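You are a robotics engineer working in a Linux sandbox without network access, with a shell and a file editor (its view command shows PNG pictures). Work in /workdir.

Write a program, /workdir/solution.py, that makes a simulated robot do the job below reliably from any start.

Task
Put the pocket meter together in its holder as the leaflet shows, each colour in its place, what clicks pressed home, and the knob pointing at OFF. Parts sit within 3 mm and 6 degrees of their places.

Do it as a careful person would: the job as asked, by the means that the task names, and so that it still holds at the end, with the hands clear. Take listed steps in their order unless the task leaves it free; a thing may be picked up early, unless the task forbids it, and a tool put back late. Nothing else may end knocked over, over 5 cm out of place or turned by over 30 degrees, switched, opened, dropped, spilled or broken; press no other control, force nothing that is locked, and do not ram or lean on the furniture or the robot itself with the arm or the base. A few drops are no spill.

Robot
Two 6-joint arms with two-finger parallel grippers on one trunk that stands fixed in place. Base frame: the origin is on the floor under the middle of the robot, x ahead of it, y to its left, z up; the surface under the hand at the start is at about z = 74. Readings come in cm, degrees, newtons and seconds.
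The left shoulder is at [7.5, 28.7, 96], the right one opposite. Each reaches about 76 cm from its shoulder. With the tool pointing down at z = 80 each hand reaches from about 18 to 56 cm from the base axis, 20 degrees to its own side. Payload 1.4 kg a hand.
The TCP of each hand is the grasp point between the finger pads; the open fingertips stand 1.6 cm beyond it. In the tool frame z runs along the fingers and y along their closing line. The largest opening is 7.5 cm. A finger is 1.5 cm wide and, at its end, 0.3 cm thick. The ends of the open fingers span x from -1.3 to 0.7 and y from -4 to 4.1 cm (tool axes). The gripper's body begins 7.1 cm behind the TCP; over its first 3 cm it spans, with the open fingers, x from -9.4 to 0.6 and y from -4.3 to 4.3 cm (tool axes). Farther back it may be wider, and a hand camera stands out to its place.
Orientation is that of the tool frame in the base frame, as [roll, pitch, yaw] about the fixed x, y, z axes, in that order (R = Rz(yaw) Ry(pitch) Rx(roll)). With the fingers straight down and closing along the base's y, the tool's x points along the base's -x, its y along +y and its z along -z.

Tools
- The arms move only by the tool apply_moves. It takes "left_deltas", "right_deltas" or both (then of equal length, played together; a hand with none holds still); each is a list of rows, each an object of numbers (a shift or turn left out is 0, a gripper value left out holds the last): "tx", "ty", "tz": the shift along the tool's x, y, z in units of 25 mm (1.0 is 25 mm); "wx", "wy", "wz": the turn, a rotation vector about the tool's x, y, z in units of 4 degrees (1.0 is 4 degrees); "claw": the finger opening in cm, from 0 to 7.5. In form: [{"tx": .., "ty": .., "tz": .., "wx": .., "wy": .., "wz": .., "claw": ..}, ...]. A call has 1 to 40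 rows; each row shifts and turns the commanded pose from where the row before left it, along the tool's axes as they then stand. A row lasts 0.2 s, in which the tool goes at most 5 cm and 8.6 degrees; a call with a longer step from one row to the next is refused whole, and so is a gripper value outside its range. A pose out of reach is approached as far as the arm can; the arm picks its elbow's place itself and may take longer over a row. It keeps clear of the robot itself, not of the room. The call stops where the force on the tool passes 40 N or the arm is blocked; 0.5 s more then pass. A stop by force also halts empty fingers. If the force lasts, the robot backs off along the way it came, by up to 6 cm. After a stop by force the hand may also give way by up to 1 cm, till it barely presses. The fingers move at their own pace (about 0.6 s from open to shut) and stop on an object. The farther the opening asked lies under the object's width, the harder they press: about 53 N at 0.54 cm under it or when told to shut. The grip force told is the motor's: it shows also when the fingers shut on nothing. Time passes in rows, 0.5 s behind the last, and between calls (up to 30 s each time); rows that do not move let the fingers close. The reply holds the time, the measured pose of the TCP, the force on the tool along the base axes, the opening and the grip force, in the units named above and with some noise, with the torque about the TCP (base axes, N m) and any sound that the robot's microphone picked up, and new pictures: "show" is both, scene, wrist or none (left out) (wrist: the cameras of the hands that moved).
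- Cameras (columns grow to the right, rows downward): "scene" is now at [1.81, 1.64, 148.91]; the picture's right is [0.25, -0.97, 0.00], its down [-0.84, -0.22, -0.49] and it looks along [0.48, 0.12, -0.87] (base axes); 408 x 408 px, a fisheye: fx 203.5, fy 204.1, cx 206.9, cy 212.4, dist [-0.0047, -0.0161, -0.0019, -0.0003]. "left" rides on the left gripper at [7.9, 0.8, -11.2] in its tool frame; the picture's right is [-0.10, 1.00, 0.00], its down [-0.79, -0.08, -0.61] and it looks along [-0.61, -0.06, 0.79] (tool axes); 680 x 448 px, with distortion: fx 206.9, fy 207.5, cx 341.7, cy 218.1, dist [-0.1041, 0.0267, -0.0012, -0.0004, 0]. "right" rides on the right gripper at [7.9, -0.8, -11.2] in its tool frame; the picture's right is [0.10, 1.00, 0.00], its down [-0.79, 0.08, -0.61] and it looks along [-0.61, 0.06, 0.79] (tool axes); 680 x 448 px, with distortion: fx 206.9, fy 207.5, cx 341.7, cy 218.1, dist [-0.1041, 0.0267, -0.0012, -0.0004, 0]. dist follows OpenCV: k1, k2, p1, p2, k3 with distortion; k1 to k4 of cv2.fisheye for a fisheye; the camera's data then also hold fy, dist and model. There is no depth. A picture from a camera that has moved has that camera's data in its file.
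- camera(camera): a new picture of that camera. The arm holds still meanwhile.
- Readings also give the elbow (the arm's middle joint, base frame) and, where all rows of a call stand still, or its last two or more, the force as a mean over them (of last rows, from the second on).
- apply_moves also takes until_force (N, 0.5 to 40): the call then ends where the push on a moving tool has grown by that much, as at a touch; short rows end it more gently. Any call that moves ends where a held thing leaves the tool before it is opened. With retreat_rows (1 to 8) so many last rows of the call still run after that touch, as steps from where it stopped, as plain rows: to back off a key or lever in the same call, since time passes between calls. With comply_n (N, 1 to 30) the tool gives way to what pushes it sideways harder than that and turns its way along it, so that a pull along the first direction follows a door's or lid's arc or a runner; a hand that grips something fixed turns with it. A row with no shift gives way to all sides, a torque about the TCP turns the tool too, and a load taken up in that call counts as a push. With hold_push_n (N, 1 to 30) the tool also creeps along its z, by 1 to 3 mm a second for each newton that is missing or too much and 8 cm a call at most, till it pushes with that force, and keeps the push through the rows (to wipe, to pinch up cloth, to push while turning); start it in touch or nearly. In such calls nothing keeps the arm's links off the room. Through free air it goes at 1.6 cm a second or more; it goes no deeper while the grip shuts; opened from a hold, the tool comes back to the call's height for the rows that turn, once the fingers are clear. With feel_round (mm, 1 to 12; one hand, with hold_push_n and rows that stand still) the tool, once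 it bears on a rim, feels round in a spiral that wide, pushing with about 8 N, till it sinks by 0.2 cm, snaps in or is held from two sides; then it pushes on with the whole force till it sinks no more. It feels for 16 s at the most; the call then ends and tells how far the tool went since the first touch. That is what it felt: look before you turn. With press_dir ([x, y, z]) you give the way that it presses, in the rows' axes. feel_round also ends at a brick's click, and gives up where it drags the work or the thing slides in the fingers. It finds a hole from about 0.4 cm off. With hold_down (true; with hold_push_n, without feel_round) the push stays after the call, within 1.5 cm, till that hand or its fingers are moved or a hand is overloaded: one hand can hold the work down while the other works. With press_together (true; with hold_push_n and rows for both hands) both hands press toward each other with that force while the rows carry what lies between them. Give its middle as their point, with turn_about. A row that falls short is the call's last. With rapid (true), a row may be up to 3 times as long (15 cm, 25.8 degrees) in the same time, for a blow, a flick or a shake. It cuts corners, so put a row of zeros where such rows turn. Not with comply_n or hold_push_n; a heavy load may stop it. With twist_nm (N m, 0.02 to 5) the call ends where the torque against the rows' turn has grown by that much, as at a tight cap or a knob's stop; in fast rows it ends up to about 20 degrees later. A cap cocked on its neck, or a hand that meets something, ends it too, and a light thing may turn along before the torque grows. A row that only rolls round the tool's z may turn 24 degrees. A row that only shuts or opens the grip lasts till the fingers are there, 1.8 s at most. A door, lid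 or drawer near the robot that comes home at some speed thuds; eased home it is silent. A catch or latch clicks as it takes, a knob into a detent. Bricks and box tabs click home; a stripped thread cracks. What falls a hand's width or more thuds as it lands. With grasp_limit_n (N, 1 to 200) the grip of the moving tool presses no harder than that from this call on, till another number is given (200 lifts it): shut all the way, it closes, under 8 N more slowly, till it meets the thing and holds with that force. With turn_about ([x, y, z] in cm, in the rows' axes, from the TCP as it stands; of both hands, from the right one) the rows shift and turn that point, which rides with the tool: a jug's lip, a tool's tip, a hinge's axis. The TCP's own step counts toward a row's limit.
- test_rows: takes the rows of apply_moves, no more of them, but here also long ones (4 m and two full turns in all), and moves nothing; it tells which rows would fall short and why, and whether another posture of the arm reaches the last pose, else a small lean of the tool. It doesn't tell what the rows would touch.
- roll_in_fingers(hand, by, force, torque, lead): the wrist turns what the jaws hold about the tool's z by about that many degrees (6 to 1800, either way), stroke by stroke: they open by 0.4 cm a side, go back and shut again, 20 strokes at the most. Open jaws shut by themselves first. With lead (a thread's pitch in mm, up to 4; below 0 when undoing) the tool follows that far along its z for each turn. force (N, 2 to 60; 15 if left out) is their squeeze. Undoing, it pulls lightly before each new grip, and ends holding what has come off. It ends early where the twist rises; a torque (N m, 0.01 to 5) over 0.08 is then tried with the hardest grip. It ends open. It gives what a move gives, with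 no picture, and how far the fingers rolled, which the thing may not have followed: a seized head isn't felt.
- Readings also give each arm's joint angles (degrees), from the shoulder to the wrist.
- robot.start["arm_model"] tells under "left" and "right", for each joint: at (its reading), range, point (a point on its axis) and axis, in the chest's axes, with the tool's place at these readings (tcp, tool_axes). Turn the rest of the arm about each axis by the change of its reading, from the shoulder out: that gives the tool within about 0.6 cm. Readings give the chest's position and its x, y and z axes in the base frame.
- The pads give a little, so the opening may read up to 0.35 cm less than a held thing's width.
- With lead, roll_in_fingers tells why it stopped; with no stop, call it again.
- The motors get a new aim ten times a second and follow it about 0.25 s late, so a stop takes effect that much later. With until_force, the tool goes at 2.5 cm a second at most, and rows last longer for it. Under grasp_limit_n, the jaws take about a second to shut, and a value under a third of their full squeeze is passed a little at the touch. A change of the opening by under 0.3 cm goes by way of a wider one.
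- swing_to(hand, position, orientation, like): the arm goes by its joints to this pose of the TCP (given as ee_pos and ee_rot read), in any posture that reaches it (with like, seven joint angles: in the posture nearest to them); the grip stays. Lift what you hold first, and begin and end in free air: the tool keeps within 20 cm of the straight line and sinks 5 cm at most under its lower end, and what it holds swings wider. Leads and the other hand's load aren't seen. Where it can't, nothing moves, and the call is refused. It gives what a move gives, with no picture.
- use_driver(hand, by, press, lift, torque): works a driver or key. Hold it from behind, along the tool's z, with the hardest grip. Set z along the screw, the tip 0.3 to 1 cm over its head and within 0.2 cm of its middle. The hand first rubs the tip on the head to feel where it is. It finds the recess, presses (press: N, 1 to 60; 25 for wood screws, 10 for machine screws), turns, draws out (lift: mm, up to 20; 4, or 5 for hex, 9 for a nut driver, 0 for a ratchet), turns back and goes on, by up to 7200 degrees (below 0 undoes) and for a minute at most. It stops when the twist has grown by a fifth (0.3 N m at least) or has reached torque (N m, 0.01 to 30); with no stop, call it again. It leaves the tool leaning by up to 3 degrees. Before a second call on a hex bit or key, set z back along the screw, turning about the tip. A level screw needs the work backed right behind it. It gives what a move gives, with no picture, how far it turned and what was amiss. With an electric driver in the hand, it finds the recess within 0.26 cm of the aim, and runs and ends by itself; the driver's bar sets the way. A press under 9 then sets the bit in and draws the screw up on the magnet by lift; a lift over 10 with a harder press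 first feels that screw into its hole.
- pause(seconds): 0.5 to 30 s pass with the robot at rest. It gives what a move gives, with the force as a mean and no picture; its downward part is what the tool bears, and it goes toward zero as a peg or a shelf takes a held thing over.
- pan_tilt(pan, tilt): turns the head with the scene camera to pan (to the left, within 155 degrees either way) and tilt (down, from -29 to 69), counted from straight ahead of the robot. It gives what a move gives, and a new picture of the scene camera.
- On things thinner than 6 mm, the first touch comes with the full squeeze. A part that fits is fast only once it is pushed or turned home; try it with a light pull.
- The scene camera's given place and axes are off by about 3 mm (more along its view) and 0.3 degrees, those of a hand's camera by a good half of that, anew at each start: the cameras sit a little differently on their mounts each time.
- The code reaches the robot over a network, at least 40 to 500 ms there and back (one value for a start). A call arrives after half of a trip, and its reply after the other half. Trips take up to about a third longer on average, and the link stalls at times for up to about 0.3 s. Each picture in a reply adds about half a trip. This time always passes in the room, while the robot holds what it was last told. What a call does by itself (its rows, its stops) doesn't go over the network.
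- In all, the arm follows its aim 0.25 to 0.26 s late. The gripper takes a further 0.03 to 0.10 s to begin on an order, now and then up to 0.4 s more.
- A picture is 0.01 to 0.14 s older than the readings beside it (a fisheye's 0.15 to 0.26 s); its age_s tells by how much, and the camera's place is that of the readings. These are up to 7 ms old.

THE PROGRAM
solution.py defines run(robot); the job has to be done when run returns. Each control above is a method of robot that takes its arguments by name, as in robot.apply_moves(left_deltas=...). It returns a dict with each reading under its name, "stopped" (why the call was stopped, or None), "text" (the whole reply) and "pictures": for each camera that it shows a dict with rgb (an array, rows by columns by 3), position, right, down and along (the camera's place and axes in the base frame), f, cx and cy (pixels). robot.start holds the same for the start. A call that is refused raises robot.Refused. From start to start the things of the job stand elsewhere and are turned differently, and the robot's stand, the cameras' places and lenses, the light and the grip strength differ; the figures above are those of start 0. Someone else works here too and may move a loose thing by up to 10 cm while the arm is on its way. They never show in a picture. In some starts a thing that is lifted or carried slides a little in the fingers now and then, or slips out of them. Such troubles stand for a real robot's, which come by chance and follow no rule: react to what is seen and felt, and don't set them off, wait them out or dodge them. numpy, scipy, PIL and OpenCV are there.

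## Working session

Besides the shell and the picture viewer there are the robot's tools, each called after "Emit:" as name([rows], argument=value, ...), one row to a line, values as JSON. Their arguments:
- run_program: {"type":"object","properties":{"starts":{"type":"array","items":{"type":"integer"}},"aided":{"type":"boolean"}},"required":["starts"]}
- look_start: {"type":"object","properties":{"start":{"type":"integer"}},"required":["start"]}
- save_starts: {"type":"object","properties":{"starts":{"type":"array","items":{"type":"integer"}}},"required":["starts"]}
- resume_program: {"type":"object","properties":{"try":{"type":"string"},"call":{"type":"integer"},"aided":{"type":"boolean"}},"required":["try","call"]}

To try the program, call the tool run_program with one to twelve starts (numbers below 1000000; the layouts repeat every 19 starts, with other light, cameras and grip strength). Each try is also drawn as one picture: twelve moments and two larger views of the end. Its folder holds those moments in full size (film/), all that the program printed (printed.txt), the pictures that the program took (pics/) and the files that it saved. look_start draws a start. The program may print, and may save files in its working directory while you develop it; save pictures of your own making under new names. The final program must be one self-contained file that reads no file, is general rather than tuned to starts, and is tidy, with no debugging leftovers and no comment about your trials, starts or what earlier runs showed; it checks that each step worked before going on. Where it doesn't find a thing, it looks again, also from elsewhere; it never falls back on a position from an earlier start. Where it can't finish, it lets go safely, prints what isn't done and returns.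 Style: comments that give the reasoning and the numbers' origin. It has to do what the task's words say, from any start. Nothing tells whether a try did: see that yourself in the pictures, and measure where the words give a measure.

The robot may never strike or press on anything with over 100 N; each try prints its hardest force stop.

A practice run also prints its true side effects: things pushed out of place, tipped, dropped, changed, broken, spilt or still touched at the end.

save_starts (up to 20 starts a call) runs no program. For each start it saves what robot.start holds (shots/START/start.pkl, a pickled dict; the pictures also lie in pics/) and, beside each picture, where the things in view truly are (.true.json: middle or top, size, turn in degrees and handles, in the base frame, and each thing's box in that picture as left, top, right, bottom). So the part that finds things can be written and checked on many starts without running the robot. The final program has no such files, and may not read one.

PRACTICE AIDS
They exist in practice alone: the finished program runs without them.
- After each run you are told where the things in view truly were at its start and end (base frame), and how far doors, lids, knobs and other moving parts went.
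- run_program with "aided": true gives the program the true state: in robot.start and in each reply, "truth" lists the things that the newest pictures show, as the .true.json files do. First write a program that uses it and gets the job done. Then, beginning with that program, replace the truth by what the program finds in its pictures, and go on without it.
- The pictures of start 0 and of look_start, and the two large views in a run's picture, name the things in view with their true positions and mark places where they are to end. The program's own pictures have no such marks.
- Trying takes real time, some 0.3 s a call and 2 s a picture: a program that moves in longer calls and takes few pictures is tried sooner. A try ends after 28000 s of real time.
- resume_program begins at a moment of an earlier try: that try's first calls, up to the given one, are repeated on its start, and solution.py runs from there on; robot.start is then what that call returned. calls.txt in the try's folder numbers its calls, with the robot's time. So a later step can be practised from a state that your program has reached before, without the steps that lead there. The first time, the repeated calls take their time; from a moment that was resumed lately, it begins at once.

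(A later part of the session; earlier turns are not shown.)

```bash
cd /workdir; ls; ls src dev; wc -l src/*.py; cat dev/mk.sh; cat dev/cfg.json
```

```text
__pycache__
dev
old
pics
runs
shots
solution.py
src
start0
dev:
base.py
bundle.py
c_models_old.py
cfg.json
cmds.py
colours.py
d_vision_old.py
e1.py
e10.py
e11.py
e2.py
e3.py
e4.py
e5.py
e6.py
e7.py
e8.py
e9.py
fit004.pkl
fit004.py
harness.py
ins.py
kin.py
lg.sh
lib.py
looks.py
main.py
mk.sh
models.tpl
pics.py
poses004.pkl
replay.py
show.py
sub.py
t_cradle.py
t_fuse.py
t_mc.py
t_plan.py
t_survey.py
th004.py
zoom.py

src:
a_head.py
b_solids.py
c_models.py
d_vision.py
e_arm.py
f_bench.py
g_plan.py
h_job.py
   68 src/a_head.py
   83 src/b_solids.py
  166 src/c_models.py
  294 src/d_vision.py
  305 src/e_arm.py
  233 src/f_bench.py
  208 src/g_plan.py
  369 src/h_job.py
 1726 total
#!/bin/bash
# mk.sh extra.py : development build
cd /workdir; cat src/[a-z]_*.py dev/harness.py "$@" > solution.py; python -m py_compile solution.py && wc -l solution.py
{}
```

```bash
cd /workdir; cat src/a_head.py src/b_solids.py src/c_models.py
```

```text
import contextlib
import copy
import itertools
import re

import cv2
import numpy as np
from scipy.linalg import block_diag
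from scipy.ndimage import gaussian_filter1d
from scipy.spatial import ConvexHull
from scipy.spatial.transform import Rotation


# ---------------------------------------------------------------- poses (4 x 4; cm and degrees)

def pose(xyz=(0, 0, 0), turn=(0, 0, 0)):
    """A pose from a shift and a rotation vector."""
    T = np.eye(4)
    T[:3, :3] = cv2.Rodrigues(np.radians(np.asarray(turn, float)))[0]
    T[:3, 3] = xyz
    return T


def flat(x, y, z, yaw=0.0):
    return pose((x, y, z), (0, 0, yaw))


def inv(T):
    out = np.eye(4)
    out[:3, :3] = T[:3, :3].T
    out[:3, 3] = -T[:3, :3].T @ T[:3, 3]
    return out


def apply(T, points):
    return np.asarray(points, float) @ T[:3, :3].T + T[:3, 3]


def rotvec(R):
    return np.degrees(Rotation.from_matrix(R[:3, :3]).as_rotvec())


def gap(T, ref):
    """How T lies from ref: shift and rotation vector, both along the common frame's axes."""
    return np.r_[T[:3, 3] - ref[:3, 3], rotvec(T[:3, :3] @ ref[:3, :3].T)]


def nudge(T, step):
    """The inverse of gap: T shifted, and turned about its own origin."""
    out = pose(T[:3, 3] + step[:3], step[3:])
    out[:3, :3] = out[:3, :3] @ T[:3, :3]
    return out


def yaw_of(T):
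    return np.degrees(np.arctan2(T[1, 0] - T[0, 1], T[0, 0] + T[1, 1]))


def tilt_of(T):
    return np.degrees(np.arccos(np.clip(T[2, 2], -1, 1)))


def wrap(angle, period=360.0):
    return (angle + period / 2) % period - period / 2


def norm(v):
    return float(np.linalg.norm(v))


# ---------------------------------------------------------------- shapes made of convex solids

class Solid:
    """The convex hull of some points, with a colour. A solid that is not `traced` only hides and
    backs other things; its own edges are not used for measuring."""

    def __init__(self, points, colour, traced=True):
        self.points = np.asarray(points, float)
        self.colour = np.asarray(colour, float)
        hull = ConvexHull(self.points)
        self.planes = hull.equations[np.unique(hull.equations.round(5) + 0.0, axis=0, return_index=True)[1]]
        self.middle = (self.points.min(0) + self.points.max(0)) / 2
        self.radius = np.linalg.norm(self.points - self.middle, axis=1).max()
        normals = hull.equations[:, :3]
        self.edges = [np.r_[self.points[face[k - 1]], self.points[face[k - 2]], normals[i], normals[j]]
                      for i, face in enumerate(hull.simplices) for k, j in enumerate(hull.neighbors[i])
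                      if traced and j > i and normals[i] @ normals[j] < 0.9995]


def box(x0, x1, y0, y1, z0, z1, colour, traced=True):
    return Solid([(x, y, z) for x in (x0, x1) for y in (y0, y1) for z in (z0, z1)], colour, traced)


def slab(x, y, long, wide, z0, z1, colour, traced=True):
    return box(x - long / 2, x + long / 2, y - wide / 2, y + wide / 2, z0, z1, colour, traced)


def round_(x, y, profile, colour, traced=True, frame=np.eye(4)):
    """A solid of revolution about z from (diameter, height) pairs; 24 sides are round to 0.4 %."""
    a = np.radians(np.arange(0, 360, 15))
    rings = [np.c_[x + 0.503 * d * np.cos(a), y + 0.503 * d * np.sin(a), np.full(24, z)] for d, z in profile]
    return Solid(apply(frame, np.vstack(rings)), colour, traced)


def disc(x, y, diameter, z0, z1, colour, traced=True, frame=np.eye(4)):
    return round_(x, y, [(diameter, z0), (diameter, z1)], colour, traced, frame)


class Shape:
    def __init__(self, solids):
        self.solids = solids
        self.edges = np.array([e for s in solids for e in s.edges]).reshape(-1, 4, 3)
        self.owner = np.array([i for i, s in enumerate(solids) for _ in s.edges], int)  #DBG
        self.points = np.vstack([s.points for s in solids])
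        self.size = np.ptp(self.points, axis=0)
        self.middle = self.points.min(0) + self.size / 2
        self.radius = np.linalg.norm(self.points - self.middle, axis=1).max()
        self.middles = np.array([s.middle for s in solids])
        self.radii = np.array([s.radius for s in solids])
        self.hull = Solid(self.points, (0, 0, 0), False).planes


def cast(bodies, eye, rays, shade=None):
    """Follows unit rays from the eye into (shape, pose) bodies: distance, colour and body hit.
    shade tells for points on the first body what share of the light they get at most."""
    depth = np.full(len(rays), np.inf)
    colour = np.full((len(rays), 3), np.nan)
    which = np.full(len(rays), -1)
    for index, (shape, T) in enumerate(bodies):
        origin, local = apply(inv(T), eye), rays @ T[:3, :3]
        towards = shape.middles - origin
        reach = (towards ** 2).sum(1) - shape.radii ** 2
        near = towards @ local.T > np.where(reach > 0, np.sqrt(np.abs(reach)), -np.inf)[:, None]
        for solid, mask in zip(shape.solids, near):
            ids = np.flatnonzero(mask)
            if not len(ids):
                continue
            slope = solid.planes[:, :3] @ local[ids].T + 1e-12
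            t = -(solid.planes[:, :3] @ origin + solid.planes[:, 3])[:, None] / slope
            entries = np.where(slope < 0, t, -np.inf)
            entry = entries.max(0)
            hit = (entry > 0) & (entry < np.where(slope > 0, t, np.inf).min(0)) & (entry < depth[ids])
            ids = ids[hit]
            up = solid.planes[entries[:, hit].argmax(0), :3] @ T[2, :3]
            # The light comes from above: upright faces show at about 0.6 of a level one's value.
            light = 0.6 + 0.4 * np.maximum(up, -0.3)
            if shade and index == 0:
                light = np.minimum(light, shade(eye + rays[ids] * entry[hit, None]))
            colour[ids] = solid.colour * light[:, None]
            depth[ids], which[ids] = entry[hit], index
    return depth, colour, which


# ---------------------------------------------------------------- the things
# Sizes are those of the kit, measured in close pictures. Each thing's frame lies in the middle of
# its underside, with its axes as in the finished meter: x to the display's end, y to the left.

TABLE = 74.0
BLUE, GREY, SLATE, STEEL = (100, 124, 138), (144, 146, 142), (105, 110, 104), (165, 167, 170)
PURPLE, CREAM, GREEN, PALE_GREEN = (76, 63, 110), (200, 195, 177), (50, 118, 52), (140, 155, 131)
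BLACK, WHITE, RED, ORANGE = (48, 49, 49), (222, 220, 216), (175, 50, 44), (213, 138, 58)
YELLOW, GOLD, BRASS, PAPER = (202, 160, 52), (170, 160, 85), (160, 145, 100), (250, 250, 240)
DULL_WHITE = (170, 170, 158)
SIDES = (-1, 1)
RING = (2.0, -5.55)
FILM = 0.004        # the thickness given to print and paint


def ring(x, y, outer, inner, z, colour, ground):
    return [disc(x, y, outer, z, z + FILM, colour), disc(x, y, inner, z, z + 1.5 * FILM, ground)]


def bore(x, y, diameter, z, colour):
    """A hole, as the dark spot that it makes in the face at z."""
    return disc(x, y, diameter, z, z + 2 * FILM, 0.4 * np.array(colour))


def fence(x0, x1, half, thick, z0, z1, colour):
    """Four walls, given by their outer faces."""
    return [box(x0, x1, s * half, s * (half - thick), z0, z1, colour) for s in SIDES] \
        + [box(x, x + s * thick, -half, half, z0, z1, colour) for x, s in ((x0, 1), (x1, -1))]


def bevelled(x0, x1, y0, y1, z0, z1, bevel, colour):
    corners = [(x, y, z) for x in ((x0, 1), (x1, -1)) for y in ((y0, 1), (y1, -1)) for z in ((z0, 1), (z1, -1))]
    return Solid([[v + s * bevel * (k != free) for k, (v, s) in enumerate(corner)]
                  for corner in corners for free in range(3)], colour)


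def holder_shape():
    """The holder with the back shell in it; its frame lies on the table."""
    plate, floor = 0.5, 0.81
    solids = [slab(0, 0, 18.12, 9.92, 0, plate, STEEL), slab(0, 0, 16.3, 5.9, plate, floor, PURPLE)]
    solids += fence(-8.2, 8.2, 3.0, 0.3, plate, 2.8, PURPLE)
    solids += fence(-7.9, 7.9, 2.7, 0.18, floor, 3.05, PURPLE)
    for s in SIDES:
        solids += [box(x0, x1, s * 3.05, s * 3.74, plate, 1.49, CREAM)
                   for x0, x1 in ((-8.95, -6.24), (-1.2, 1.2), (6.24, 8.95))]
        solids += [box(s * 8.25, s * 8.95, y0, y1, plate, 1.49, CREAM)
                   for y0, y1 in ((-3.05, -1.44), (-0.8, 0.8), (1.44, 3.05))]
        solids += [box(x - 0.51, x + 0.51, s * 1.81, s * 2.6, floor, 2.62, PURPLE) for x in (-7.2, 1.4, 7.2)]
        solids += [box(x - 0.1, x + 0.1, s * 1.41, s * 2.6, floor, 1.49, PURPLE) for x in (-4.52, -1.48)]
        solids += [part for t in SIDES for part in ring(t * 5.24, s * 4.4, 0.77, 0.46, plate, BLACK, STEEL)]
        solids += [slab(-3.0 + s * 0.62, -2.04, 0.55, 0.45, floor, floor + FILM, CREAM)]
    solids += [slab(-3.0, 0.26, 2.32, 4.02, floor, floor + FILM, CREAM),
               slab(-3.0, 0.26, 2.32 - 0.25, 4.02 - 0.25, floor, floor + 2 * FILM, PURPLE)]
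    return Shape(solids)


def board_shape():
    top = 0.16
    solids = [slab(0, 0, 15.33, 4.95, 0, top, GREEN),
              slab(-3.4, 0, 1.16, 0.63, top, 0.34, BLACK),
              round_(0.6, 0, [(0.68, top), (0.68, 1.0), (0.56, 1.11)], SLATE)]
    solids += fence(2.76, 5.63, 2.45, 0.17, top, 0.51, WHITE)
    for k, (outer, inner) in enumerate(((3.03, 2.74), (2.4, 2.13), (1.81, 1.48))):
        solids += ring(0.6, 0, outer, inner, top + k * FILM, GOLD, GREEN)
    for s, colour in ((1, WHITE), (-1, ORANGE)):
        solids += [slab(6.6, s * 1.3, 0.94, 0.94, top, 0.91, BLACK),
                   disc(6.6, s * 1.3, 0.37, 0.91, 1.51, SLATE),
                   slab(-3.39, s * 1.3, 1.42, 1.23, top, top + FILM, colour),
                   disc(-6.58, s * 1.31, 0.56, top, 2.6, YELLOW), bore(-6.58, s * 1.31, 0.31, 2.6, BLACK)]
        for t in SIDES:
            x = -3.39 + t * 1.29
            solids += [slab(x, s * 1.3, 0.6, 0.71, top, 0.56, BRASS),
                       slab(-3.39 + t * 1.74, s * 1.3, 0.1, 0.59, top, 0.98, BRASS)]
            solids += [slab(x, s * 1.3 + u * 0.44, 0.6, 0.12, top, 1.12, BRASS) for u in SIDES]
    return Shape(solids)


def front_shape():
    top = 1.8
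    solids = [slab(0, 0, 16.4, 6.0, 0, top, CREAM), bore(0.58, 0, 0.85, top, BLACK),
              box(3.35, 5.0, -1.85, 1.85, top, top + FILM, BLACK, False),
              disc(2.29, 0, 0.3, top, top + FILM, RED)]
    for s, colour in ((1, BLACK), (-1, RED)):
        solids += ring(-6.6, s * 1.3, 2.17, 1.72, top, colour, CREAM)
        solids += [bore(-6.6, s * 1.3, 0.85, top, BLACK), bore(6.58, s * 1.3, 1.19, top, BLACK)]
    return Shape(solids)


def mat_shape():
    """The grey parts board, with the fuses' cradles and the ring that the knob stands in."""
    top = 0.8
    solids = [bevelled(-11.5, 11.5, -9.2, 9.2, -0.2, top, 0.13, GREY)]
    for x, y in itertools.product((-9.4, -7.0), (2.0, 6.0)):
        solids += [slab(x, y, 0.48, 1.16, top, top + 0.76, BLACK)]
        solids += [slab(x, y + s * 0.47, 0.44, 0.22, top, top + 1.1, BLACK, False) for s in SIDES]
    solids += [Solid([apply(flat(*RING, 0, a + b), (r, 0, z)) for b in (0, 30) for r in (0.52, 1.0) for z in (top, top + 0.76)],
                     BLACK) for a in range(0, 360, 30)]
    return Shape(solids)


def tray_shape():
    """The black parts board; the circuit board lies on two rails."""
    return Shape([bevelled(-10, 10, -7.6, 7.6, -0.2, 0.8, 0.13, BLACK)]
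                 + [slab(s * 4.0, -4.5, 0.8, 4.0, 0.8, 1.8, BLACK, False) for s in SIDES])


def fuse_shape(colour):
    lying = pose((0, 0, 0.31), (0, 90, 0))
    return Shape([disc(0, 0, 0.6, -1.0, 1.0, colour, frame=lying)]
                 + [disc(0, 0, 0.6, s * 1.0, s * 1.6, STEEL, frame=lying) for s in SIDES])


def battery_shape():
    """Its terminals point to -y."""
    return Shape([bevelled(-1.31, 1.31, -1.14, 2.45, 0, 1.68, 0.13, RED),
                  bevelled(-1.31, 1.31, -2.03, -1.14, 0, 1.68, 0.13, BLACK)]
                 + [disc(s * 0.6, 0, 0.58, 2.0, 2.45, STEEL, frame=pose((0, 0, 0.85), (90, 0, 0))) for s in SIDES])


def button_shape(colour):
    return Shape([round_(0, 0, [(1.08, 0), (1.08, 1.21), (0.81, 1.38)], colour)])


def collar_shape(colour):
    return Shape([disc(0, 0, 1.56, 0, 0.98, colour), bore(0, 0, 0.97, 0.98, colour)])


def knob_shape():
    """The arrow points along x."""
    top = 2.18
    return Shape([round_(0, 0, [(0.55, 0), (0.75, 0.12), (0.75, 0.68)], PURPLE), disc(0, 0, 2.88, 0.68, 1.08, PURPLE),
                  bevelled(-1.4, 1.4, -0.45, 0.45, 0.9, top, 0.17, PURPLE),
                  Solid([(x, y, z) for x, y in ((1.31, 0), (0.29, 0.29), (0.29, -0.29)) for z in (top, top + FILM)], WHITE)])


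# A shut finger's sections at tip, knee and root, in the tool's frame: z, x from, x to, y from, y to.
FINGER = np.array([(1.5, -0.62, 0.59, 0.0, 0.27), (-1.14, -2.9, 0.57, 0.06, 0.75), (-5.99, -5.49, 0.53, 0.37, 2.81)])


def finger_shape(side):
    return Shape([Solid([(x, side * y, z) for z, x0, x1, y0, y1 in pair for x in (x0, x1) for y in (y0, y1)], BLACK)
                  for pair in (FINGER[:2], FINGER[1:])])


SHAPES = {
    1: finger_shape(1), -1: finger_shape(-1),
    'palm': Shape([box(-9.4, 0.9, -6.5, 6.5, -12.0, -6.0, BLACK, False)]),
    'table': Shape([box(-24, 40, -29.5, 80, -3, 0, BLUE, False)]),
    'leaflet': Shape([Solid([(x, s * 21.2, z) for x, z in ((-8.3, 0), (8.3, 0), (0, 26.6)) for s in SIDES], PAPER)]),
    'holder': holder_shape(), 'mat': mat_shape(), 'tray': tray_shape(),
    'battery': battery_shape(), 'board': board_shape(), 'front shell': front_shape(), 'knob': knob_shape(),
    'white fuse': fuse_shape(WHITE), 'orange fuse': fuse_shape(ORANGE),
    'white button': button_shape(WHITE), 'black button': button_shape(BLACK),
    'black collar': collar_shape(BLACK), 'red collar': collar_shape(RED),
    'rotor': Shape([disc(0, 0, 3.17, 0, 0.36, YELLOW), disc(0, 0, 1.55, 0.36, 1.32, YELLOW), bore(0, 0, 0.97, 1.32, YELLOW)]),
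    'display': Shape([slab(0, 0, 2.4, 4.4, 0, 1.16, DULL_WHITE), slab(0, 0, 2.26, 4.3, 1.16, 1.39, PALE_GREEN)]),
}
FURNITURE = ('holder', 'mat', 'tray')
ON_TRAY = ('board', 'front shell')
# Big things come first, so that a small one is not seen in a piece of a big one of its colour.
ON_MAT = ('battery', 'rotor', 'knob', 'display', 'orange fuse', 'white fuse', 'black collar', 'red collar',
          'black button', 'white button')
ROUND = ('rotor', 'black collar', 'red collar', 'black button', 'white button')
TWO_WAY = ('display', 'orange fuse', 'white fuse')      # the same after half a turn
```

```bash
cd /workdir; cat src/d_vision.py
```

```text
# ---------------------------------------------------------------- pictures

# Brightness and two colour differences; these weigh more, as shade and glare change them less.
CHANNELS = np.array([[0.33, 0.34, 0.33], [0.8, -0.8, 0.0], [-0.4, -0.4, 0.8]], np.float32)
DAMPED = np.array([0.5, 1, 1], np.float32)
ACROSS = np.arange(-3.75, 4, 0.5)       # where, in pixels, an edge's expected profile is sampled


class View:
    """One picture, its lens, and the camera's pose (right, down, along), first as it was read."""

    def __init__(self, picture):
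        self.rgb = np.asarray(picture['rgb'], np.float32)
        self.image = self.rgb @ CHANNELS.T
        self.focal = np.array([picture['f'], picture.get('fy', picture['f'])])
        self.centre = np.array([picture['cx'], picture['cy']])
        self.dist = np.asarray(picture['dist'], float)
        self.fisheye = picture['model'] == 'fisheye'
        self.T = np.eye(4)
        self.T[:3, :3] = Rotation.from_matrix(np.c_[picture['right'], picture['down'], picture['along']]).as_matrix()
        self.T[:3, 3] = picture['position']
        self.riders = []        # (shape, pose in the camera's frame) of what moves with the camera
        self.shade = None

    def riding(self):
        return [(shape, self.T @ T) for shape, T in self.riders]

    def balance(self, bodies, about):
        """Takes out exposure and colour cast, going by what should be seen within 18 cm of a point."""
        steps = np.linspace(-18, 18, 25)
        points = about + np.array([(x, y, 0) for x in steps for y in steps])
        pixels = self.project(points)
        pixels = pixels[self.shows(pixels)]
        if len(pixels) > 40:
            _, colours, which = cast(bodies + self.riding(), self.T[:3, 3], self.rays(pixels))
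            bright = (which < len(bodies)) & (np.nan_to_num(colours).min(1) > 75)
            if bright.sum() > 20:
                self.rgb = self.rgb / np.median(self.sample(self.rgb, pixels[None])[0, bright] / colours[bright], axis=0)
                self.rgb = self.rgb.astype(np.float32)
                self.image = self.rgb @ CHANNELS.T

    def bend(self, n):
        x, y = n[..., 0], n[..., 1]
        r2 = x * x + y * y
        if self.fisheye:
            angle = np.arctan(np.sqrt(r2) + 1e-9)
            return n * (angle * np.polyval([*self.dist[::-1], 1], angle ** 2) / (np.sqrt(r2) + 1e-9))[..., None]
        k1, k2, p1, p2, k3 = self.dist
        scale = 1 + r2 * (k1 + r2 * (k2 + r2 * k3))
        return np.stack([x * scale + 2 * p1 * x * y + p2 * (r2 + 2 * x * x),
                         y * scale + 2 * p2 * x * y + p1 * (r2 + 2 * y * y)], -1)

    def project(self, points):
        local = apply(inv(self.T), points)
        return self.bend(local[..., :2] / np.maximum(local[..., 2:], 0.05)) * self.focal + self.centre

    def rays(self, pixels):
        K = np.array([[self.focal[0], 0, self.centre[0]], [0, self.focal[1], self.centre[1]], [0, 0, 1]])
        pixels = np.asarray(pixels, float).reshape(-1, 1, 2)
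        if self.fisheye:
            n = cv2.fisheye.undistortPoints(pixels, K, self.dist)
        else:
            n = cv2.undistortPointsIter(pixels, K, self.dist, None, None, (cv2.TERM_CRITERIA_COUNT, 15, 0))
        rays = np.c_[n.reshape(-1, 2), np.ones(len(n))] @ self.T[:3, :3].T
        return rays / np.linalg.norm(rays, axis=1)[:, None]

    def on_level(self, pixels, z):
        rays = self.rays(pixels)
        return self.T[:3, 3] + rays * ((z - self.T[2, 3]) / rays[:, 2])[:, None]

    def shows(self, pixels, margin=4):
        """Inside the picture, and not in the hand cameras' far corners, which are smeared."""
        size = np.array(self.rgb.shape[1::-1])
        return ((pixels > margin) & (pixels < size - 1 - margin)).all(-1) \
            & (np.linalg.norm((pixels - self.centre) / self.focal, axis=-1) < 1.45)

    def sample(self, image, pixels):
        """Values at a two-dimensional array of pixels."""
        return cv2.remap(image, pixels.astype(np.float32), None, cv2.INTER_LINEAR, borderMode=cv2.BORDER_REPLICATE)


class Trace:
    """Points on those edges of bodies[index] that a view should show, each with the change of
    colour that is expected across it."""

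    def __init__(self, view, bodies, index):
        shape, T = bodies[index]
        eye = view.T[:3, 3]
        a, b, n1, n2 = shape.edges.transpose(1, 0, 2)
        to_eye = apply(inv(T), eye) - a
        front1, front2 = (to_eye * n1).sum(1) > 0, (to_eye * n2).sum(1) > 0
        outline_or_crease = (front1 != front2) | (front1 & ((n1 * n2).sum(1) < 0.8))
        length = np.linalg.norm(b - a, axis=1) * view.focal[0] / np.linalg.norm(to_eye, axis=1)
        ends = np.cumsum(length * outline_or_crease)
        spacing = max(1.5, np.sqrt(ends[-1]) / 12)      # pixels; big things need no dense trace
        marks = np.arange(spacing / 2, ends[-1], spacing)
        edge = np.searchsorted(ends, marks)
        points = b[edge] + (a - b)[edge] * ((ends[edge] - marks) / length[edge])[:, None]
        world = apply(T, points)
        pixels = view.project(world)
        along = view.project(apply(T, points + 1e-3 * (b - a)[edge])) - pixels
        normal = np.c_[-along[:, 1], along[:, 0]] / (np.linalg.norm(along, axis=1)[:, None] + 1e-12)
        distance = np.linalg.norm(world - eye, axis=1)
        keep = np.flatnonzero(view.shows(pixels))
        keep = keep[cast(bodies, eye, (world[keep] - eye) / distance[keep, None])[0] > distance[keep] - 0.03]
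        self.profile = np.zeros((0, len(ACROSS) - 1, 3))
        if len(keep):
            spots = pixels[keep, None] + normal[keep, None] * ACROSS[:, None]
            colours = cast(bodies, eye, view.rays(spots), view.shade)[1].reshape(len(keep), -1, 3)
            self.profile = np.nan_to_num(np.diff(colours @ CHANNELS.T, axis=1))
        clear = np.linalg.norm(self.profile[:, len(ACROSS) // 2 - 1], axis=1) > 12
        keep, self.profile = keep[clear], self.profile[clear]
        self.view, self.points, self.normal, self.pixels = view, points[keep], normal[keep], pixels[keep]
        self.edge = edge[keep]; self.solid = shape.owner[self.edge]  #DBG

    def respond(self, T, reach):
        """Slides each expected profile across its edge, in half pixels to +-reach. Gives the shifts
        and how strongly the picture answers (1: just as expected)."""
        shifts = np.arange(-2 * reach, 2 * reach + 1) / 2
        self.pixels = self.view.project(apply(T, self.points))
        if not len(self.points):
            return shifts, np.zeros((0, len(shifts)))
        steps = np.arange(ACROSS[0] - reach, ACROSS[-1] + reach + 0.1, 0.5)
        seen = self.view.sample(self.view.image, self.pixels[:, None] + self.normal[:, None] * steps[:, None])
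        taps = self.profile * np.exp(-0.5 * ((ACROSS[1:] - 0.25) / 2.0) ** 2)[:, None]

        def slide(change):
            windows = np.lib.stride_tricks.sliding_window_view(change, taps.shape[1], axis=1)
            return gaussian_filter1d(np.einsum('nsck,nkc->ns', windows, taps), 1.0, axis=1, mode='nearest')

        # The same done to the expected profile, blurred as the lens does (about 0.8 px), gives the
        # answer's proper height, and how far neighbouring edges pull its peak aside.
        ideal = slide(gaussian_filter1d(np.pad(self.profile, ((0, 0), (4, 4), (0, 0))), 1.6, axis=1))
        self.strength = np.sqrt(np.maximum(ideal[:, 4], 1e-6))
        self.pull = 0.5 * peak_between(ideal[:, 3], ideal[:, 4], ideal[:, 5])
        return shifts, slide(np.diff(seen, axis=1)) / self.strength[:, None] ** 2

    def measure(self, T, reach):
        """Finds each edge within reach: sets where it lies along its normal, and its weight."""
        shifts, answer = self.respond(T, reach)
        self.found = self.weight = self.answer = np.zeros(len(answer))
        if not len(answer):
            return
        inner = answer[:, 1:-1]
        peaks = (inner > answer[:, :-2]) & (inner >= answer[:, 2:])
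        merit = np.where(peaks, np.minimum(inner, 1.0 + 0.1 * inner) * np.exp(-(shifts[1:-1] / reach) ** 2), 0)
        best, rows = merit.argmax(1) + 1, np.arange(len(answer))
        shift = shifts[best] + 0.5 * peak_between(*(answer[rows, best + k] for k in (-1, 0, 1))) - self.pull
        self.found = (self.pixels * self.normal).sum(1) + shift
        self.answer = np.where(merit.max(1) > 0, answer[rows, best], 0)
        # Edges of under about 30 grey levels (strength 13) count for less; so do weak answers.
        self.weight = np.clip(self.answer * self.strength / 13, 0, 1) ** 2 * np.clip(self.answer * 3 - 0.45, 0, 1)

    def misses(self, T):
        return self.found - (self.view.project(apply(T, self.points)) * self.normal).sum(1)

    def slopes(self, T, about):
        """Pixels along each normal for a shift (cm) of the body and a turn (degrees) about a point."""
        world = apply(T, self.points)
        pixels = self.view.project(world)
        shift = np.stack([((self.view.project(world + 1e-3 * e) - pixels) * self.normal).sum(1) / 1e-3
                          for e in np.eye(3)], 1)
        return np.c_[shift, np.radians(np.cross(world - about, shift))]

    def score(self, T):
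        """The share of the expected edges that the picture shows within about half a pixel."""
        self.measure(T, 2)
        if len(self.points) < 6:
            return 0.0
        weight = np.minimum(self.strength / 20, 1)
        good = np.clip(self.answer * 2, 0, 1) * np.exp(-0.5 * (self.misses(T) / 0.7) ** 2)
        return float(good @ weight / weight.sum())


def peak_between(left, middle, right):
    """The top of a parabola through three values, in steps from the middle one."""
    return np.clip(0.5 * (right - left) / np.maximum(2 * middle - left - right, 1e-9), -1.5, 1.5)


class Thing:
    """Something of known shape, with its pose and the covariance of that (cm, degrees)."""

    def __init__(self, name, T, sigma=(1e-3,) * 6):
        self.name, self.shape, self.T = name, SHAPES[name], T
        self.spread = np.diag(np.square(sigma))
        if name in ROUND:
            self.spread[5, 5] = 1e-6
        self.score, self.points = 0.0, 0        # how well the last picture showed it, on how many edge points
        self.trust = 0.0                        # how clearly it was found: 0.9 will do, 1.2 is beyond doubt
        self.seated = self.missed = False


def bodies_of(things):
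    return [(thing.shape, thing.T) for thing in things]


def adjust(view, things, scenery, camera=None, rounds=((6, 4), (3, 2, 2))):
    """Fits things to their edges by robust least squares, each held to its pose by its spread, and
    the view too if camera gives a pose and a spread for it. Sets new poses, spreads and scores."""
    movers = things + [view] * bool(camera)
    priors = [(thing.T, thing.spread) for thing in things] + [camera] * bool(camera)
    stiff = block_diag(*[np.linalg.inv(spread) for _, spread in priors])
    for reaches in rounds:
        bodies = bodies_of(things + scenery) + view.riding()
        traces = [Trace(view, bodies, i) for i in range(len(things))]
        for reach in reaches:
            for trace, thing in zip(traces, things):
                trace.measure(thing.T, reach)
            J = block_diag(*[trace.slopes(thing.T, thing.T[:3, 3]) for trace, thing in zip(traces, things)])
            if camera:
                J = np.c_[J, -np.vstack([trace.slopes(thing.T, view.T[:3, 3]) for trace, thing in zip(traces, things)])]
            miss = np.concatenate([trace.misses(thing.T) for trace, thing in zip(traces, things)])
            weight = np.concatenate([trace.weight for trace in traces])
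            off = np.concatenate([gap(mover.T, T) for mover, (T, _) in zip(movers, priors)])
            step = np.zeros(len(off))
            for width in np.geomspace(reach, max(0.4, reach / 6), 6):
                # Neighbouring points err together, so each counts as if it were good to 0.6 px only.
                w = weight / (1 + ((miss - J @ step) / width) ** 2) ** 2 / 0.6 ** 2
                information = J.T @ (J * w[:, None]) + stiff
                step = np.linalg.solve(information, J.T @ (w * miss) - stiff @ off)
            for mover, own in zip(movers, step.reshape(-1, 6)):
                mover.T = nudge(mover.T, own)
    spread = np.linalg.inv(information)
    for i, mover in enumerate(movers):
        mover.spread = spread[6 * i:6 * i + 6, 6 * i:6 * i + 6]
    for trace, thing in zip(traces, things):
        thing.score, thing.points = trace.score(thing.T), len(trace.points)


def misfit(view, bodies, around):
    """How badly the bodies' colours match the picture, over a grid that covers some points."""
    pixels = view.project(around)
    steps = [np.linspace(low, high, 50) for low, high in zip(pixels.min(0), pixels.max(0))]
    pixels = np.stack(np.meshgrid(*steps), -1).reshape(-1, 2)
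    colours = cast(bodies + view.riding(), view.T[:3, 3], view.rays(pixels))[1] @ CHANNELS.T
    apart = np.linalg.norm((view.sample(view.image, pixels[None])[0] - colours) * DAMPED, axis=1)
    return np.nansum(np.minimum(apart, 80) * view.shows(pixels))


def hunt(view, known, shape, turns, centre, reach):
    """Looks within reach of a point for spots that the shape, turned in one of the given ways,
    explains better than the known bodies do. Gives (merit, pose), best first; the pose is only
    known up to a shift along the line of sight."""
    eye = view.T[:3, 3]
    distance = norm(centre - eye)
    cell = max(0.8 * distance / view.focal[0], shape.radius / 22)
    half = int((shape.radius + shape.size[2] * 0.5) / cell) + 3
    span = int(reach / cell)
    steps = cell * np.arange(-span - half, span + half + 1)
    grid = centre + np.stack(np.meshgrid(steps, steps, [0], indexing='ij'), -1)[:, :, 0]
    rays = (grid - eye) / np.linalg.norm(grid - eye, axis=-1, keepdims=True)
    pixels = view.project(grid)
    depth, expected, _ = cast(known + view.riding(), eye, rays.reshape(-1, 3))
    depth = depth.reshape(grid.shape[:2])
    usable = view.shows(pixels) & (depth > 0.6 * np.linalg.norm(grid - eye, axis=-1))
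    if shape.size[2] < 10:      # only tall things show against the unknown room
        usable &= np.isfinite(depth)
    seen, expected = view.sample(view.rgb, pixels), np.nan_to_num(expected, nan=128).reshape(grid.shape)
    if shape.radius < 4:
        # Shade and glare are what a small thing's surroundings have in common; hidden spots vote both ways.
        light = np.where(usable[..., None], 100 * seen / (expected + 1), 100 + 50 * (-1) ** np.arange(len(grid))[:, None])
        seen = seen * 100 / cv2.medianBlur(light.clip(55, 160).astype(np.uint8), 4 * half + 1)
    seen = seen @ CHANNELS.T * DAMPED
    unexplained = np.linalg.norm(seen - expected @ CHANNELS.T * DAMPED, axis=-1)
    palette = np.unique([s.colour * shade for s in shape.solids for shade in (1, 0.6)], axis=0) @ CHANNELS.T * DAMPED
    apart = np.linalg.norm(seen - palette[:, None, None], axis=-1)
    gains = ((unexplained - apart) / (unexplained + apart + 6) * usable).astype(np.float32)     # 6: the grain
    promise = cv2.blur(np.maximum(gains.max(0), 0), (max(2, int(shape.size[:2].min() / cell)),) * 2)

    # The shape looks about the same all over a tile that is a third of the distance wide.
    found = []
    tiles = np.array_split(np.arange(half, half + 2 * span + 1), int(6 * reach / distance) + 1)
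    for rows, columns in ((r, c) for r in tiles for c in tiles):
        if promise[np.ix_(rows, columns)].max() < 0.12:
            continue
        i, j = rows[len(rows) // 2], columns[len(columns) // 2]
        window = np.s_[rows[0] - half:rows[-1] + half + 1, columns[0] - half:columns[-1] + half + 1]
        patch = rays[i - half:i + half + 1, j - half:j + half + 1]
        for turn in turns:
            colours = cast([(shape, pose(grid[i, j]) @ turn @ pose(-shape.middle))], eye, patch.reshape(-1, 3))[1]
            inside = np.isfinite(colours[:, 0]).reshape(patch.shape[:2]).astype(np.float32)
            nearest = np.linalg.norm(np.nan_to_num(colours) @ CHANNELS.T * DAMPED - palette[:, None], axis=-1).argmin(0)
            masks = {k: inside * (nearest == k).reshape(inside.shape) for k in np.unique(nearest[inside.ravel() > 0])}
            # Each colour should gain where the shape has it, and lose just outside the outline.
            outside = 1 - cv2.dilate(inside, np.ones((3, 3)))
            rims = {k: cv2.blur(mask, (7, 7)) * outside for k, mask in masks.items()}
            rim_size = sum(rim.sum() for rim in rims.values())
            merit = sum(cv2.matchTemplate(gains[k][window], masks[k] / inside.sum() - 0.6 * rims[k] / rim_size, cv2.TM_CCORR)
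                        for k in masks)
            for a, b in np.argwhere((merit >= cv2.dilate(merit, np.ones((7, 7)))) & (merit > 0.2)):
                found.append((float(merit[a, b]), pose(grid[rows[a], columns[b]]) @ turn @ pose(-shape.middle)))
    return sorted(found, key=lambda entry: -entry[0])
```

```bash
cd /workdir; cat src/e_arm.py
```

```text
# ---------------------------------------------------------------- the arms
# Six joints: shoulder pan and lift, elbow, wrist pitch, yaw and roll. Lengths and ranges are those
# of robot.start['arm_model'], but the elbow is kept 14 degrees short of stretched.

LIMITS = np.array([(-148, 173), (-88, 118), (28, 175), (-88, 88), (2, 178), (-118, 118)], float)
UPPER_ARM, FOREARM, BEND = 26.4, np.hypot(24.5, 6.0), np.arctan2(6.0, 24.5)
WRIST_TO_TOOL = pose((0, 0, 0), (0, 90, 0)) @ pose((4.4, 0, 16.63))

# Measured on the arms, for each joint. A motor stays where it is while its command lies within
# FRICTION (degrees) of SAG from it. Once it slides, it comes to rest SCATTER from where it should.
FRICTION = np.array([0.4, 1.55, 0.9, 0.7, 0.75, 0.7])
SAG = np.array([0, -0.27, -0.25, 0.15, 0, 0])
SCATTER = np.array([0.1, 0.15, 0.3, 0.2, 0.1, 0.1])
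PLAY = np.array([0.2, 0, 0, 0, 0, 0])       # how far a motor may stray without taking its link along
TRAILING = np.array([0, 0, 0, 0.7, 0.7, 0.7])       # rows of its speed that it trails beyond the common delay
STIFFNESS = np.array([140, 140, 140, 17.5, 17.5, 17.5])     # N cm a degree
LIFT, PITCH, YAW, ROLL = 1, 3, 4, 5
ONLY_LIFT, DOWN = np.eye(6)[LIFT], -np.eye(3)[2]

# What sets the true hand apart from its readings: the motors' zeros (6), a shift of the whole arm
# (3), and a rest that holds only near the posture where it was seen (6).
REST = np.array([0.15, 0.15, 0.15, 0.3, 0.3, 0.3])
ERROR_SIZES = np.r_[np.full(6, 2.0), np.full(3, 1.0), REST]


def shoulder(sign):
    return np.array([6.0, 30.0 * sign, 96.0])


def forward(sign, q):
    pitch = q[1] + q[2] - 90 + q[3]
    a, b, c = np.radians(q[1]), np.radians(q[1] + q[2]) - BEND, np.radians(pitch)
    out = 2 + UPPER_ARM * np.sin(a) + FOREARM * np.sin(b) + 7.4 * np.cos(c)
    up = UPPER_ARM * np.cos(a) + FOREARM * np.cos(b) - 7.4 * np.sin(c)
    return (flat(*shoulder(sign), -sign * q[0]) @ pose((out, 0, up), (0, pitch, 0))
            @ flat(0, 0, 0, sign * (q[4] - 90)) @ pose(turn=(-sign * q[5], 0, 0)) @ WRIST_TO_TOOL)


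def inverse(sign, T):
    """The joint angles for a pose of the tool; beyond reach the elbow comes out stretched."""
    wrist = T @ inv(WRIST_TO_TOOL)
    x, y, z = wrist[:3, 3] - shoulder(sign)
    pan = np.degrees(np.arctan2(y, x))
    M = flat(0, 0, 0, -pan) @ wrist
    pitch, yaw, roll = np.arctan2(-M[2, 0], M[0, 0]), np.arcsin(np.clip(M[1, 0], -1, 1)), np.arctan2(-M[1, 2], M[1, 1])
    out, up = np.hypot(x, y) - 2 - 7.4 * np.cos(pitch), z + 7.4 * np.sin(pitch)
    fold = np.arccos(np.clip((out ** 2 + up ** 2 - UPPER_ARM ** 2 - FOREARM ** 2) / (2 * UPPER_ARM * FOREARM), -1, 1))
    lift = np.arctan2(out, up) - np.arctan2(FOREARM * np.sin(fold), UPPER_ARM + FOREARM * np.cos(fold))
    return np.r_[-sign * pan, np.degrees([lift, fold + BEND, pitch + np.pi / 2 - lift - fold - BEND,
                                         np.pi / 2 + sign * yaw, -sign * roll])]


def slopes(function, x):
    """How a pose changes with each of the numbers that it depends on."""
    T = function(x)
    return np.array([gap(function(x + 0.01 * e), T) / 0.01 for e in np.eye(len(x))]).T


def hand(xyz, yaw=0.0, lean=0.0):
    """A pose of the tool: fingers down, tips leaning out towards yaw, the camera on the other side."""
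    return flat(*xyz, yaw) @ pose(turn=(0, 180 - lean, 0))


def hand_bodies(width):
    return [(SHAPES[side], flat(0, side * width / 2, 0)) for side in SIDES] + [(SHAPES['palm'], np.eye(4))]


def raised(T, by):
    return flat(0, 0, by) @ T


def eased(count):
    """Shares of a way, for a move that starts and ends gently."""
    s = np.arange(1, count + 1) / count
    return s - 0.6 * np.sin(2 * np.pi * s) / (2 * np.pi)


class Interrupted(Exception):
    """A move did not go as commanded."""


class Dropped(Interrupted):
    """The load has left the fingers."""


class Arm:
    """One arm. Poses that go in and out are true ones, as far as its camera has taught it."""

    def __init__(self, robot, side):
        self.robot, self.side, self.sign = robot, side, 1 if side == 'left' else -1
        self.errors, self.spread = np.zeros(15), np.diag(ERROR_SIZES ** 2)
        self.sag, self.drag = SAG.copy(), np.zeros(6)       # drag: friction beyond what was expected
        self.angles = np.delete(robot.start[side + '_joint angles'], 2)
        self.held = self.grip = None    # the thing in the fingers, and its pose in the tool's frame
        self.snapped = False            # whether the last thing heard was a part clicking home
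        self.astray = False             # whether the robot's command may differ from self.aim
        self.take(robot.start)
        self.aim, self.seen_at = forward(self.sign, self.motors), self.angles
        self.mount = self.find_mount(View(robot.start['pictures'][side]))

    def find_mount(self, view):
        """The camera's pose in the tool's frame, corrected by where the fingers show."""
        view.T = inv(self.aim) @ view.T
        fingers = [Thing(side, flat(0, side * self.width / 2, 0)) for side in SIDES]
        backdrop = Thing('table', pose((0, 0, 12), (180, 0, 0)))
        adjust(view, fingers, [Thing('palm', np.eye(4)), backdrop], (view.T, 0.2 ** 2 * np.eye(6)))
        log('mount', self.side, view.T[:3, 3], mean_score(fingers))  #DBG
        return view.T

    def bodies(self):
        """Hand and load in the tool's frame."""
        return hand_bodies(self.width) + ([(self.held.shape, self.grip)] if self.held else [])

    # ---- readings and true poses

    def take(self, reply):
        """Notes a reply. The joint angles are rounded to 0.1 degrees, so the tool's place refines them."""
        self.listen(reply)
        q = np.delete(reply[self.side + '_joint angles'], 2)
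        weighted = 5 * slopes(lambda q: forward(self.sign, q), q)[:3]
        miss = 5 * (reply[self.side + '_ee_pos'] - forward(self.sign, q)[:3, 3])
        self.motors = q + np.linalg.solve(weighted.T @ weighted + np.eye(6), weighted.T @ miss)
        self.angles = np.clip(self.angles, self.motors - PLAY, self.motors + PLAY)
        self.width = reply[self.side + '_gripper_width']
        self.reply = reply  #DBG

    def listen(self, reply):
        for sound in re.findall('snap|pop', reply.get('heard', '')):
            self.snapped = sound == 'snap'

    def fade(self, q):
        return np.exp(-0.5 * (norm(q - self.seen_at) / 20) ** 2)

    def place(self, q=None, errors=None):
        """The tool's true pose, now or at other joint angles."""
        errors = self.errors if errors is None else errors
        q = self.angles if q is None else q
        return nudge(pose(errors[6:9]) @ forward(self.sign, q + errors[:6]), errors[9:] * self.fade(q))

    def load(self):
        return self.place() @ self.grip

    def joints(self, T):
        """The joint angles at which the tool truly has the pose T."""
        T = pose(-self.errors[6:9]) @ T
        rest = self.errors[9:] * self.fade(inverse(self.sign, T) - self.errors[:6])
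        return inverse(self.sign, nudge(T, -rest)) - self.errors[:6]

    def room(self, T):
        """Degrees left to the nearest joint limit. None are left where camera or gripper would come
        near the space that the robot keeps free round its stand (x < 19, z < 87 as read)."""
        q = self.joints(T)
        x, _, z = apply(forward(self.sign, q), [self.mount[:3, 3], (-9.4, 4.3, -7.1), (-9.4, -4.3, -7.1)]).T
        return min((q - LIMITS[:, 0]).min(), (LIMITS[:, 1] - q).min()) if ((x > 20.5) | (z > 88.2)).all() else -1.0

    def picture(self):
        """A picture, the camera's expected pose and its covariance: the first half of a Kalman step."""
        reply = self.robot.camera(camera=self.side)
        self.listen(reply)
        view = View(reply['pictures'][self.side])
        keep = np.r_[np.ones(9), np.full(6, self.fade(self.angles))]
        self.errors, self.spread = self.errors * keep, self.spread * np.outer(keep, keep)
        self.spread[9:, 9:] += np.diag(REST ** 2 * (1.1 - keep[9:] ** 2))
        self.seen_at = self.angles
        self.effect = slopes(lambda errors: self.place(errors=errors) @ self.mount, self.errors)
        view.T, view.spread = self.place() @ self.mount, self.effect @ self.spread @ self.effect.T
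        view.riders = [(shape, inv(self.mount) @ T) for shape, T in self.bodies()]
        return view

    def learn(self, view):
        """The second half: takes in where the picture puts the camera."""
        expected = self.effect @ self.spread @ self.effect.T
        gain = self.spread @ self.effect.T @ np.linalg.inv(expected)
        for _ in range(2):
            self.errors = self.errors + gain @ gap(view.T, self.place() @ self.mount)
        self.spread = self.spread - gain @ (expected - view.spread) @ gain.T

    # ---- moving

    def send(self, commands, claw=None, **options):
        """Commands the motors through angles, one set a row, or more rows where a step is too long."""
        rows = []
        for aim in [forward(self.sign, q) for q in commands] or [self.aim]:
            step = gap(aim, self.aim)
            count = int(max(norm(step[:3]) / 4.8, norm(step[3:]) / 8.3)) + 1
            for _ in range(count):
                local = np.r_[step[:3] @ self.aim[:3, :3] / 2.5, step[3:] @ self.aim[:3, :3] / 4] / count
                rows.append(dict(zip(('tx', 'ty', 'tz', 'wx', 'wy', 'wz'), map(float, local.round(6)))))
                self.aim = nudge(self.aim, step / count)
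        if claw is not None:
            rows[0]['claw'] = float(np.clip(claw, 0, 7.5))
        for first in range(0, len(rows), 40):
            reply = self.robot.apply_moves(**{self.side + '_deltas': rows[first:first + 40]}, **options)
            self.take(reply)
            if reply['stopped']:
                self.aim = forward(self.sign, self.motors)      # a stop sets the command to the reading
                raise (Dropped if 'left the tool' in reply['stopped'] else Interrupted)(reply['stopped'])
            if not self.astray and any('out of reach' in key for key in reply):
                self.astray = True
                raise Interrupted('a pose was out of reach')

    def swing(self, T):
        """Through free air by the robot's own planner; this also tells the command anew."""
        q = self.joints(T)
        aim = forward(self.sign, q)
        angles = Rotation.from_matrix(aim[:3, :3]).as_euler('xyz', degrees=True)
        self.take(self.robot.swing_to(hand=self.side, position=aim[:3, 3].tolist(), orientation=angles.tolist(),
                                      like=np.insert(q, 2, 0).tolist()))
        self.aim, self.angles, self.astray = aim, self.motors, False

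    def friction(self):
        """The shoulder's friction grows with the load that it bears."""
        return FRICTION + self.drag + 0.96 * (np.sin(np.radians(self.motors[LIFT])) - 0.7) * ONLY_LIFT

    def follow(self, path, free=True, **options):
        """Takes the joints through a list of angles. One that is to turn is commanded ahead by its
        friction. The others get the command at which friction holds them best, and so do all at the
        end of a move through free air; what that move is missed by is made good in later ones."""
        before, sense, commands = self.angles, np.zeros(6), []
        for last, q in zip([before] + path + path[-1:], path + path[-1:] * 2):
            sense = np.clip(sense + (q - last) / 0.05, -1, 1)
            commands.append(q + self.sag + sense * self.friction() + TRAILING * (q - last))
        self.send(commands + [q + self.sag] * free, **options)
        self.angles = np.where(np.abs(sense) == 1, self.motors, self.angles)
        miss = q - self.angles
        log('    follow', self.side, len(commands), 'step', q - before, 'miss', miss, 'sag', self.sag, 'drag', self.drag)  #DBG
        if free:
            stuck = (np.ptp([before] + path, axis=0) < 1.5) & (np.abs(self.angles - before) < 0.05)     # it lacked more than it shows
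            lack = np.clip(miss + stuck * sense * SCATTER, -0.8, 0.8) * (np.abs(sense) == 1)
            self.sag, self.drag = self.sag + 0.2 * lack, self.drag + 0.12 * lack * sense

    def line(self, start, end, pace):
        """Joint angles along a straight way, at most `pace` cm a row. The hand turns about the
        upright in the sense that the wrist's range allows, so that a level load stays level."""
        q0, q1 = self.joints(start), self.joints(end)
        between = [forward(self.sign, q0 + s * (q1 - q0)) for s in np.linspace(0, 1, 7)]
        yaw = sum(yaw_of(b @ inv(a)) for a, b in zip(between, between[1:]))
        yaw += wrap(yaw_of(end @ inv(start)) - yaw)
        step = gap(nudge(end, np.array([0, 0, 0, 0, 0, -yaw])), start)
        count = int(1.6 * max(norm(step[:3]) / pace, np.hypot(norm(step[3:]), yaw) / (2 * pace))) + 1
        return [self.joints(nudge(nudge(start, s * step), np.array([0, 0, 0, 0, 0, s * yaw]))) for s in eased(count)]

    def through(self, poses, pace=4.0, **options):
        """Straight from pose to pose. A joint that would turn by less than it scatters is left alone."""
        q = self.angles
        path = [q for a, b in zip([self.place()] + poses, poses) for q in self.line(a, b, pace)]
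        needed = np.ptp([q] + path, axis=0) > 1.5 * SCATTER
        self.follow([np.where(needed, angles, q) for angles in path], **options)

    def turns_to(self, T, frame, heading):
        """The turns of shoulder and wrist that bring a frame on the tool to T's place and, if it is
        off by more than `heading` degrees, to its yaw. The elbow, which scatters most, has no part."""
        q = self.angles
        J, miss = slopes(lambda q: self.place(q) @ frame, q), gap(T, self.place() @ frame)
        rows, joints = [0, 1, 2, 5], [LIFT, PITCH, YAW, ROLL]
        count = 4 if abs(miss[5]) > heading else 3
        turns = np.zeros(6)
        turns[joints[:count]] = np.linalg.solve(J[np.ix_(rows[:count], joints[:count])], miss[rows[:count]])
        return turns, np.abs(turns) * np.linalg.norm(J[:3], axis=0)

    def trim(self, T, frame, within, heading, rise=np.inf):
        """Pulses single joints, each till what it can put right is under `within` cm (the shoulder:
        under `rise`). The others stay put meanwhile. Tells whether anything had to move."""
        for count in range(10):
            turns, shifts = self.turns_to(T, frame, heading)
            limits = np.array([np.inf, rise, np.inf, within, within, 0]) * (1 + 0.1 * count)
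            log('   trim', turns, shifts)  #DBG
            if not (shifts > limits).any():
                break
            self.follow([self.angles + turns * (shifts > limits)])
        return count > 0

    def push(self, about, force):
        """How far beyond the angles `about` the motors must be commanded to push with a force."""
        return force @ slopes(self.place, about)[:3] / np.radians(1) / STIFFNESS

    def sink(self, T, entry, force):
        """Lowers the load to T and pushes lightly. Till the load is past `entry` the shoulder turns alone,
        which can't scatter it sideways; then the wrist keeps its way straight. Gives the angles at T."""
        q = self.angles
        J = slopes(lambda q: self.place(q) @ self.grip, q)[:3]
        inside = q + ONLY_LIFT * (T[2, 3] + max(entry - 0.15, 0) - self.load()[2, 3]) / J[2, LIFT]
        home = inside.copy()
        home[[LIFT, PITCH]] += np.linalg.lstsq(J[:, [LIFT, PITCH]], gap(T, self.place(inside) @ self.grip)[:3], rcond=None)[0]
        stops = [q, inside, home, home + self.push(home, force * DOWN) * ONLY_LIFT]
        self.follow([q for a, b in zip(stops, stops[1:]) for q in np.linspace(a, b, int(abs(b - a)[LIFT] / 0.3) + 2)[1:]], False)
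        return home

    def press(self, about, force):
        push, start = self.push(about, force), inverse(self.sign, self.aim)
        end = about + self.sag + push + np.clip(push / 0.1, -1, 1) * self.friction()
        try:
            self.send(list(np.linspace(start, end, 5)[1:]) + [end] * 2)
        except Interrupted:     # the jolt of a part that shoots home may stop the call
            if self.astray:
                raise

    def ease(self):
        """Takes a push off but for what friction holds, some 4 N: the least pull would undo a click."""
        self.send([self.angles + self.sag])

    def claw(self, width, **options):
        self.send([], width, **options)
```

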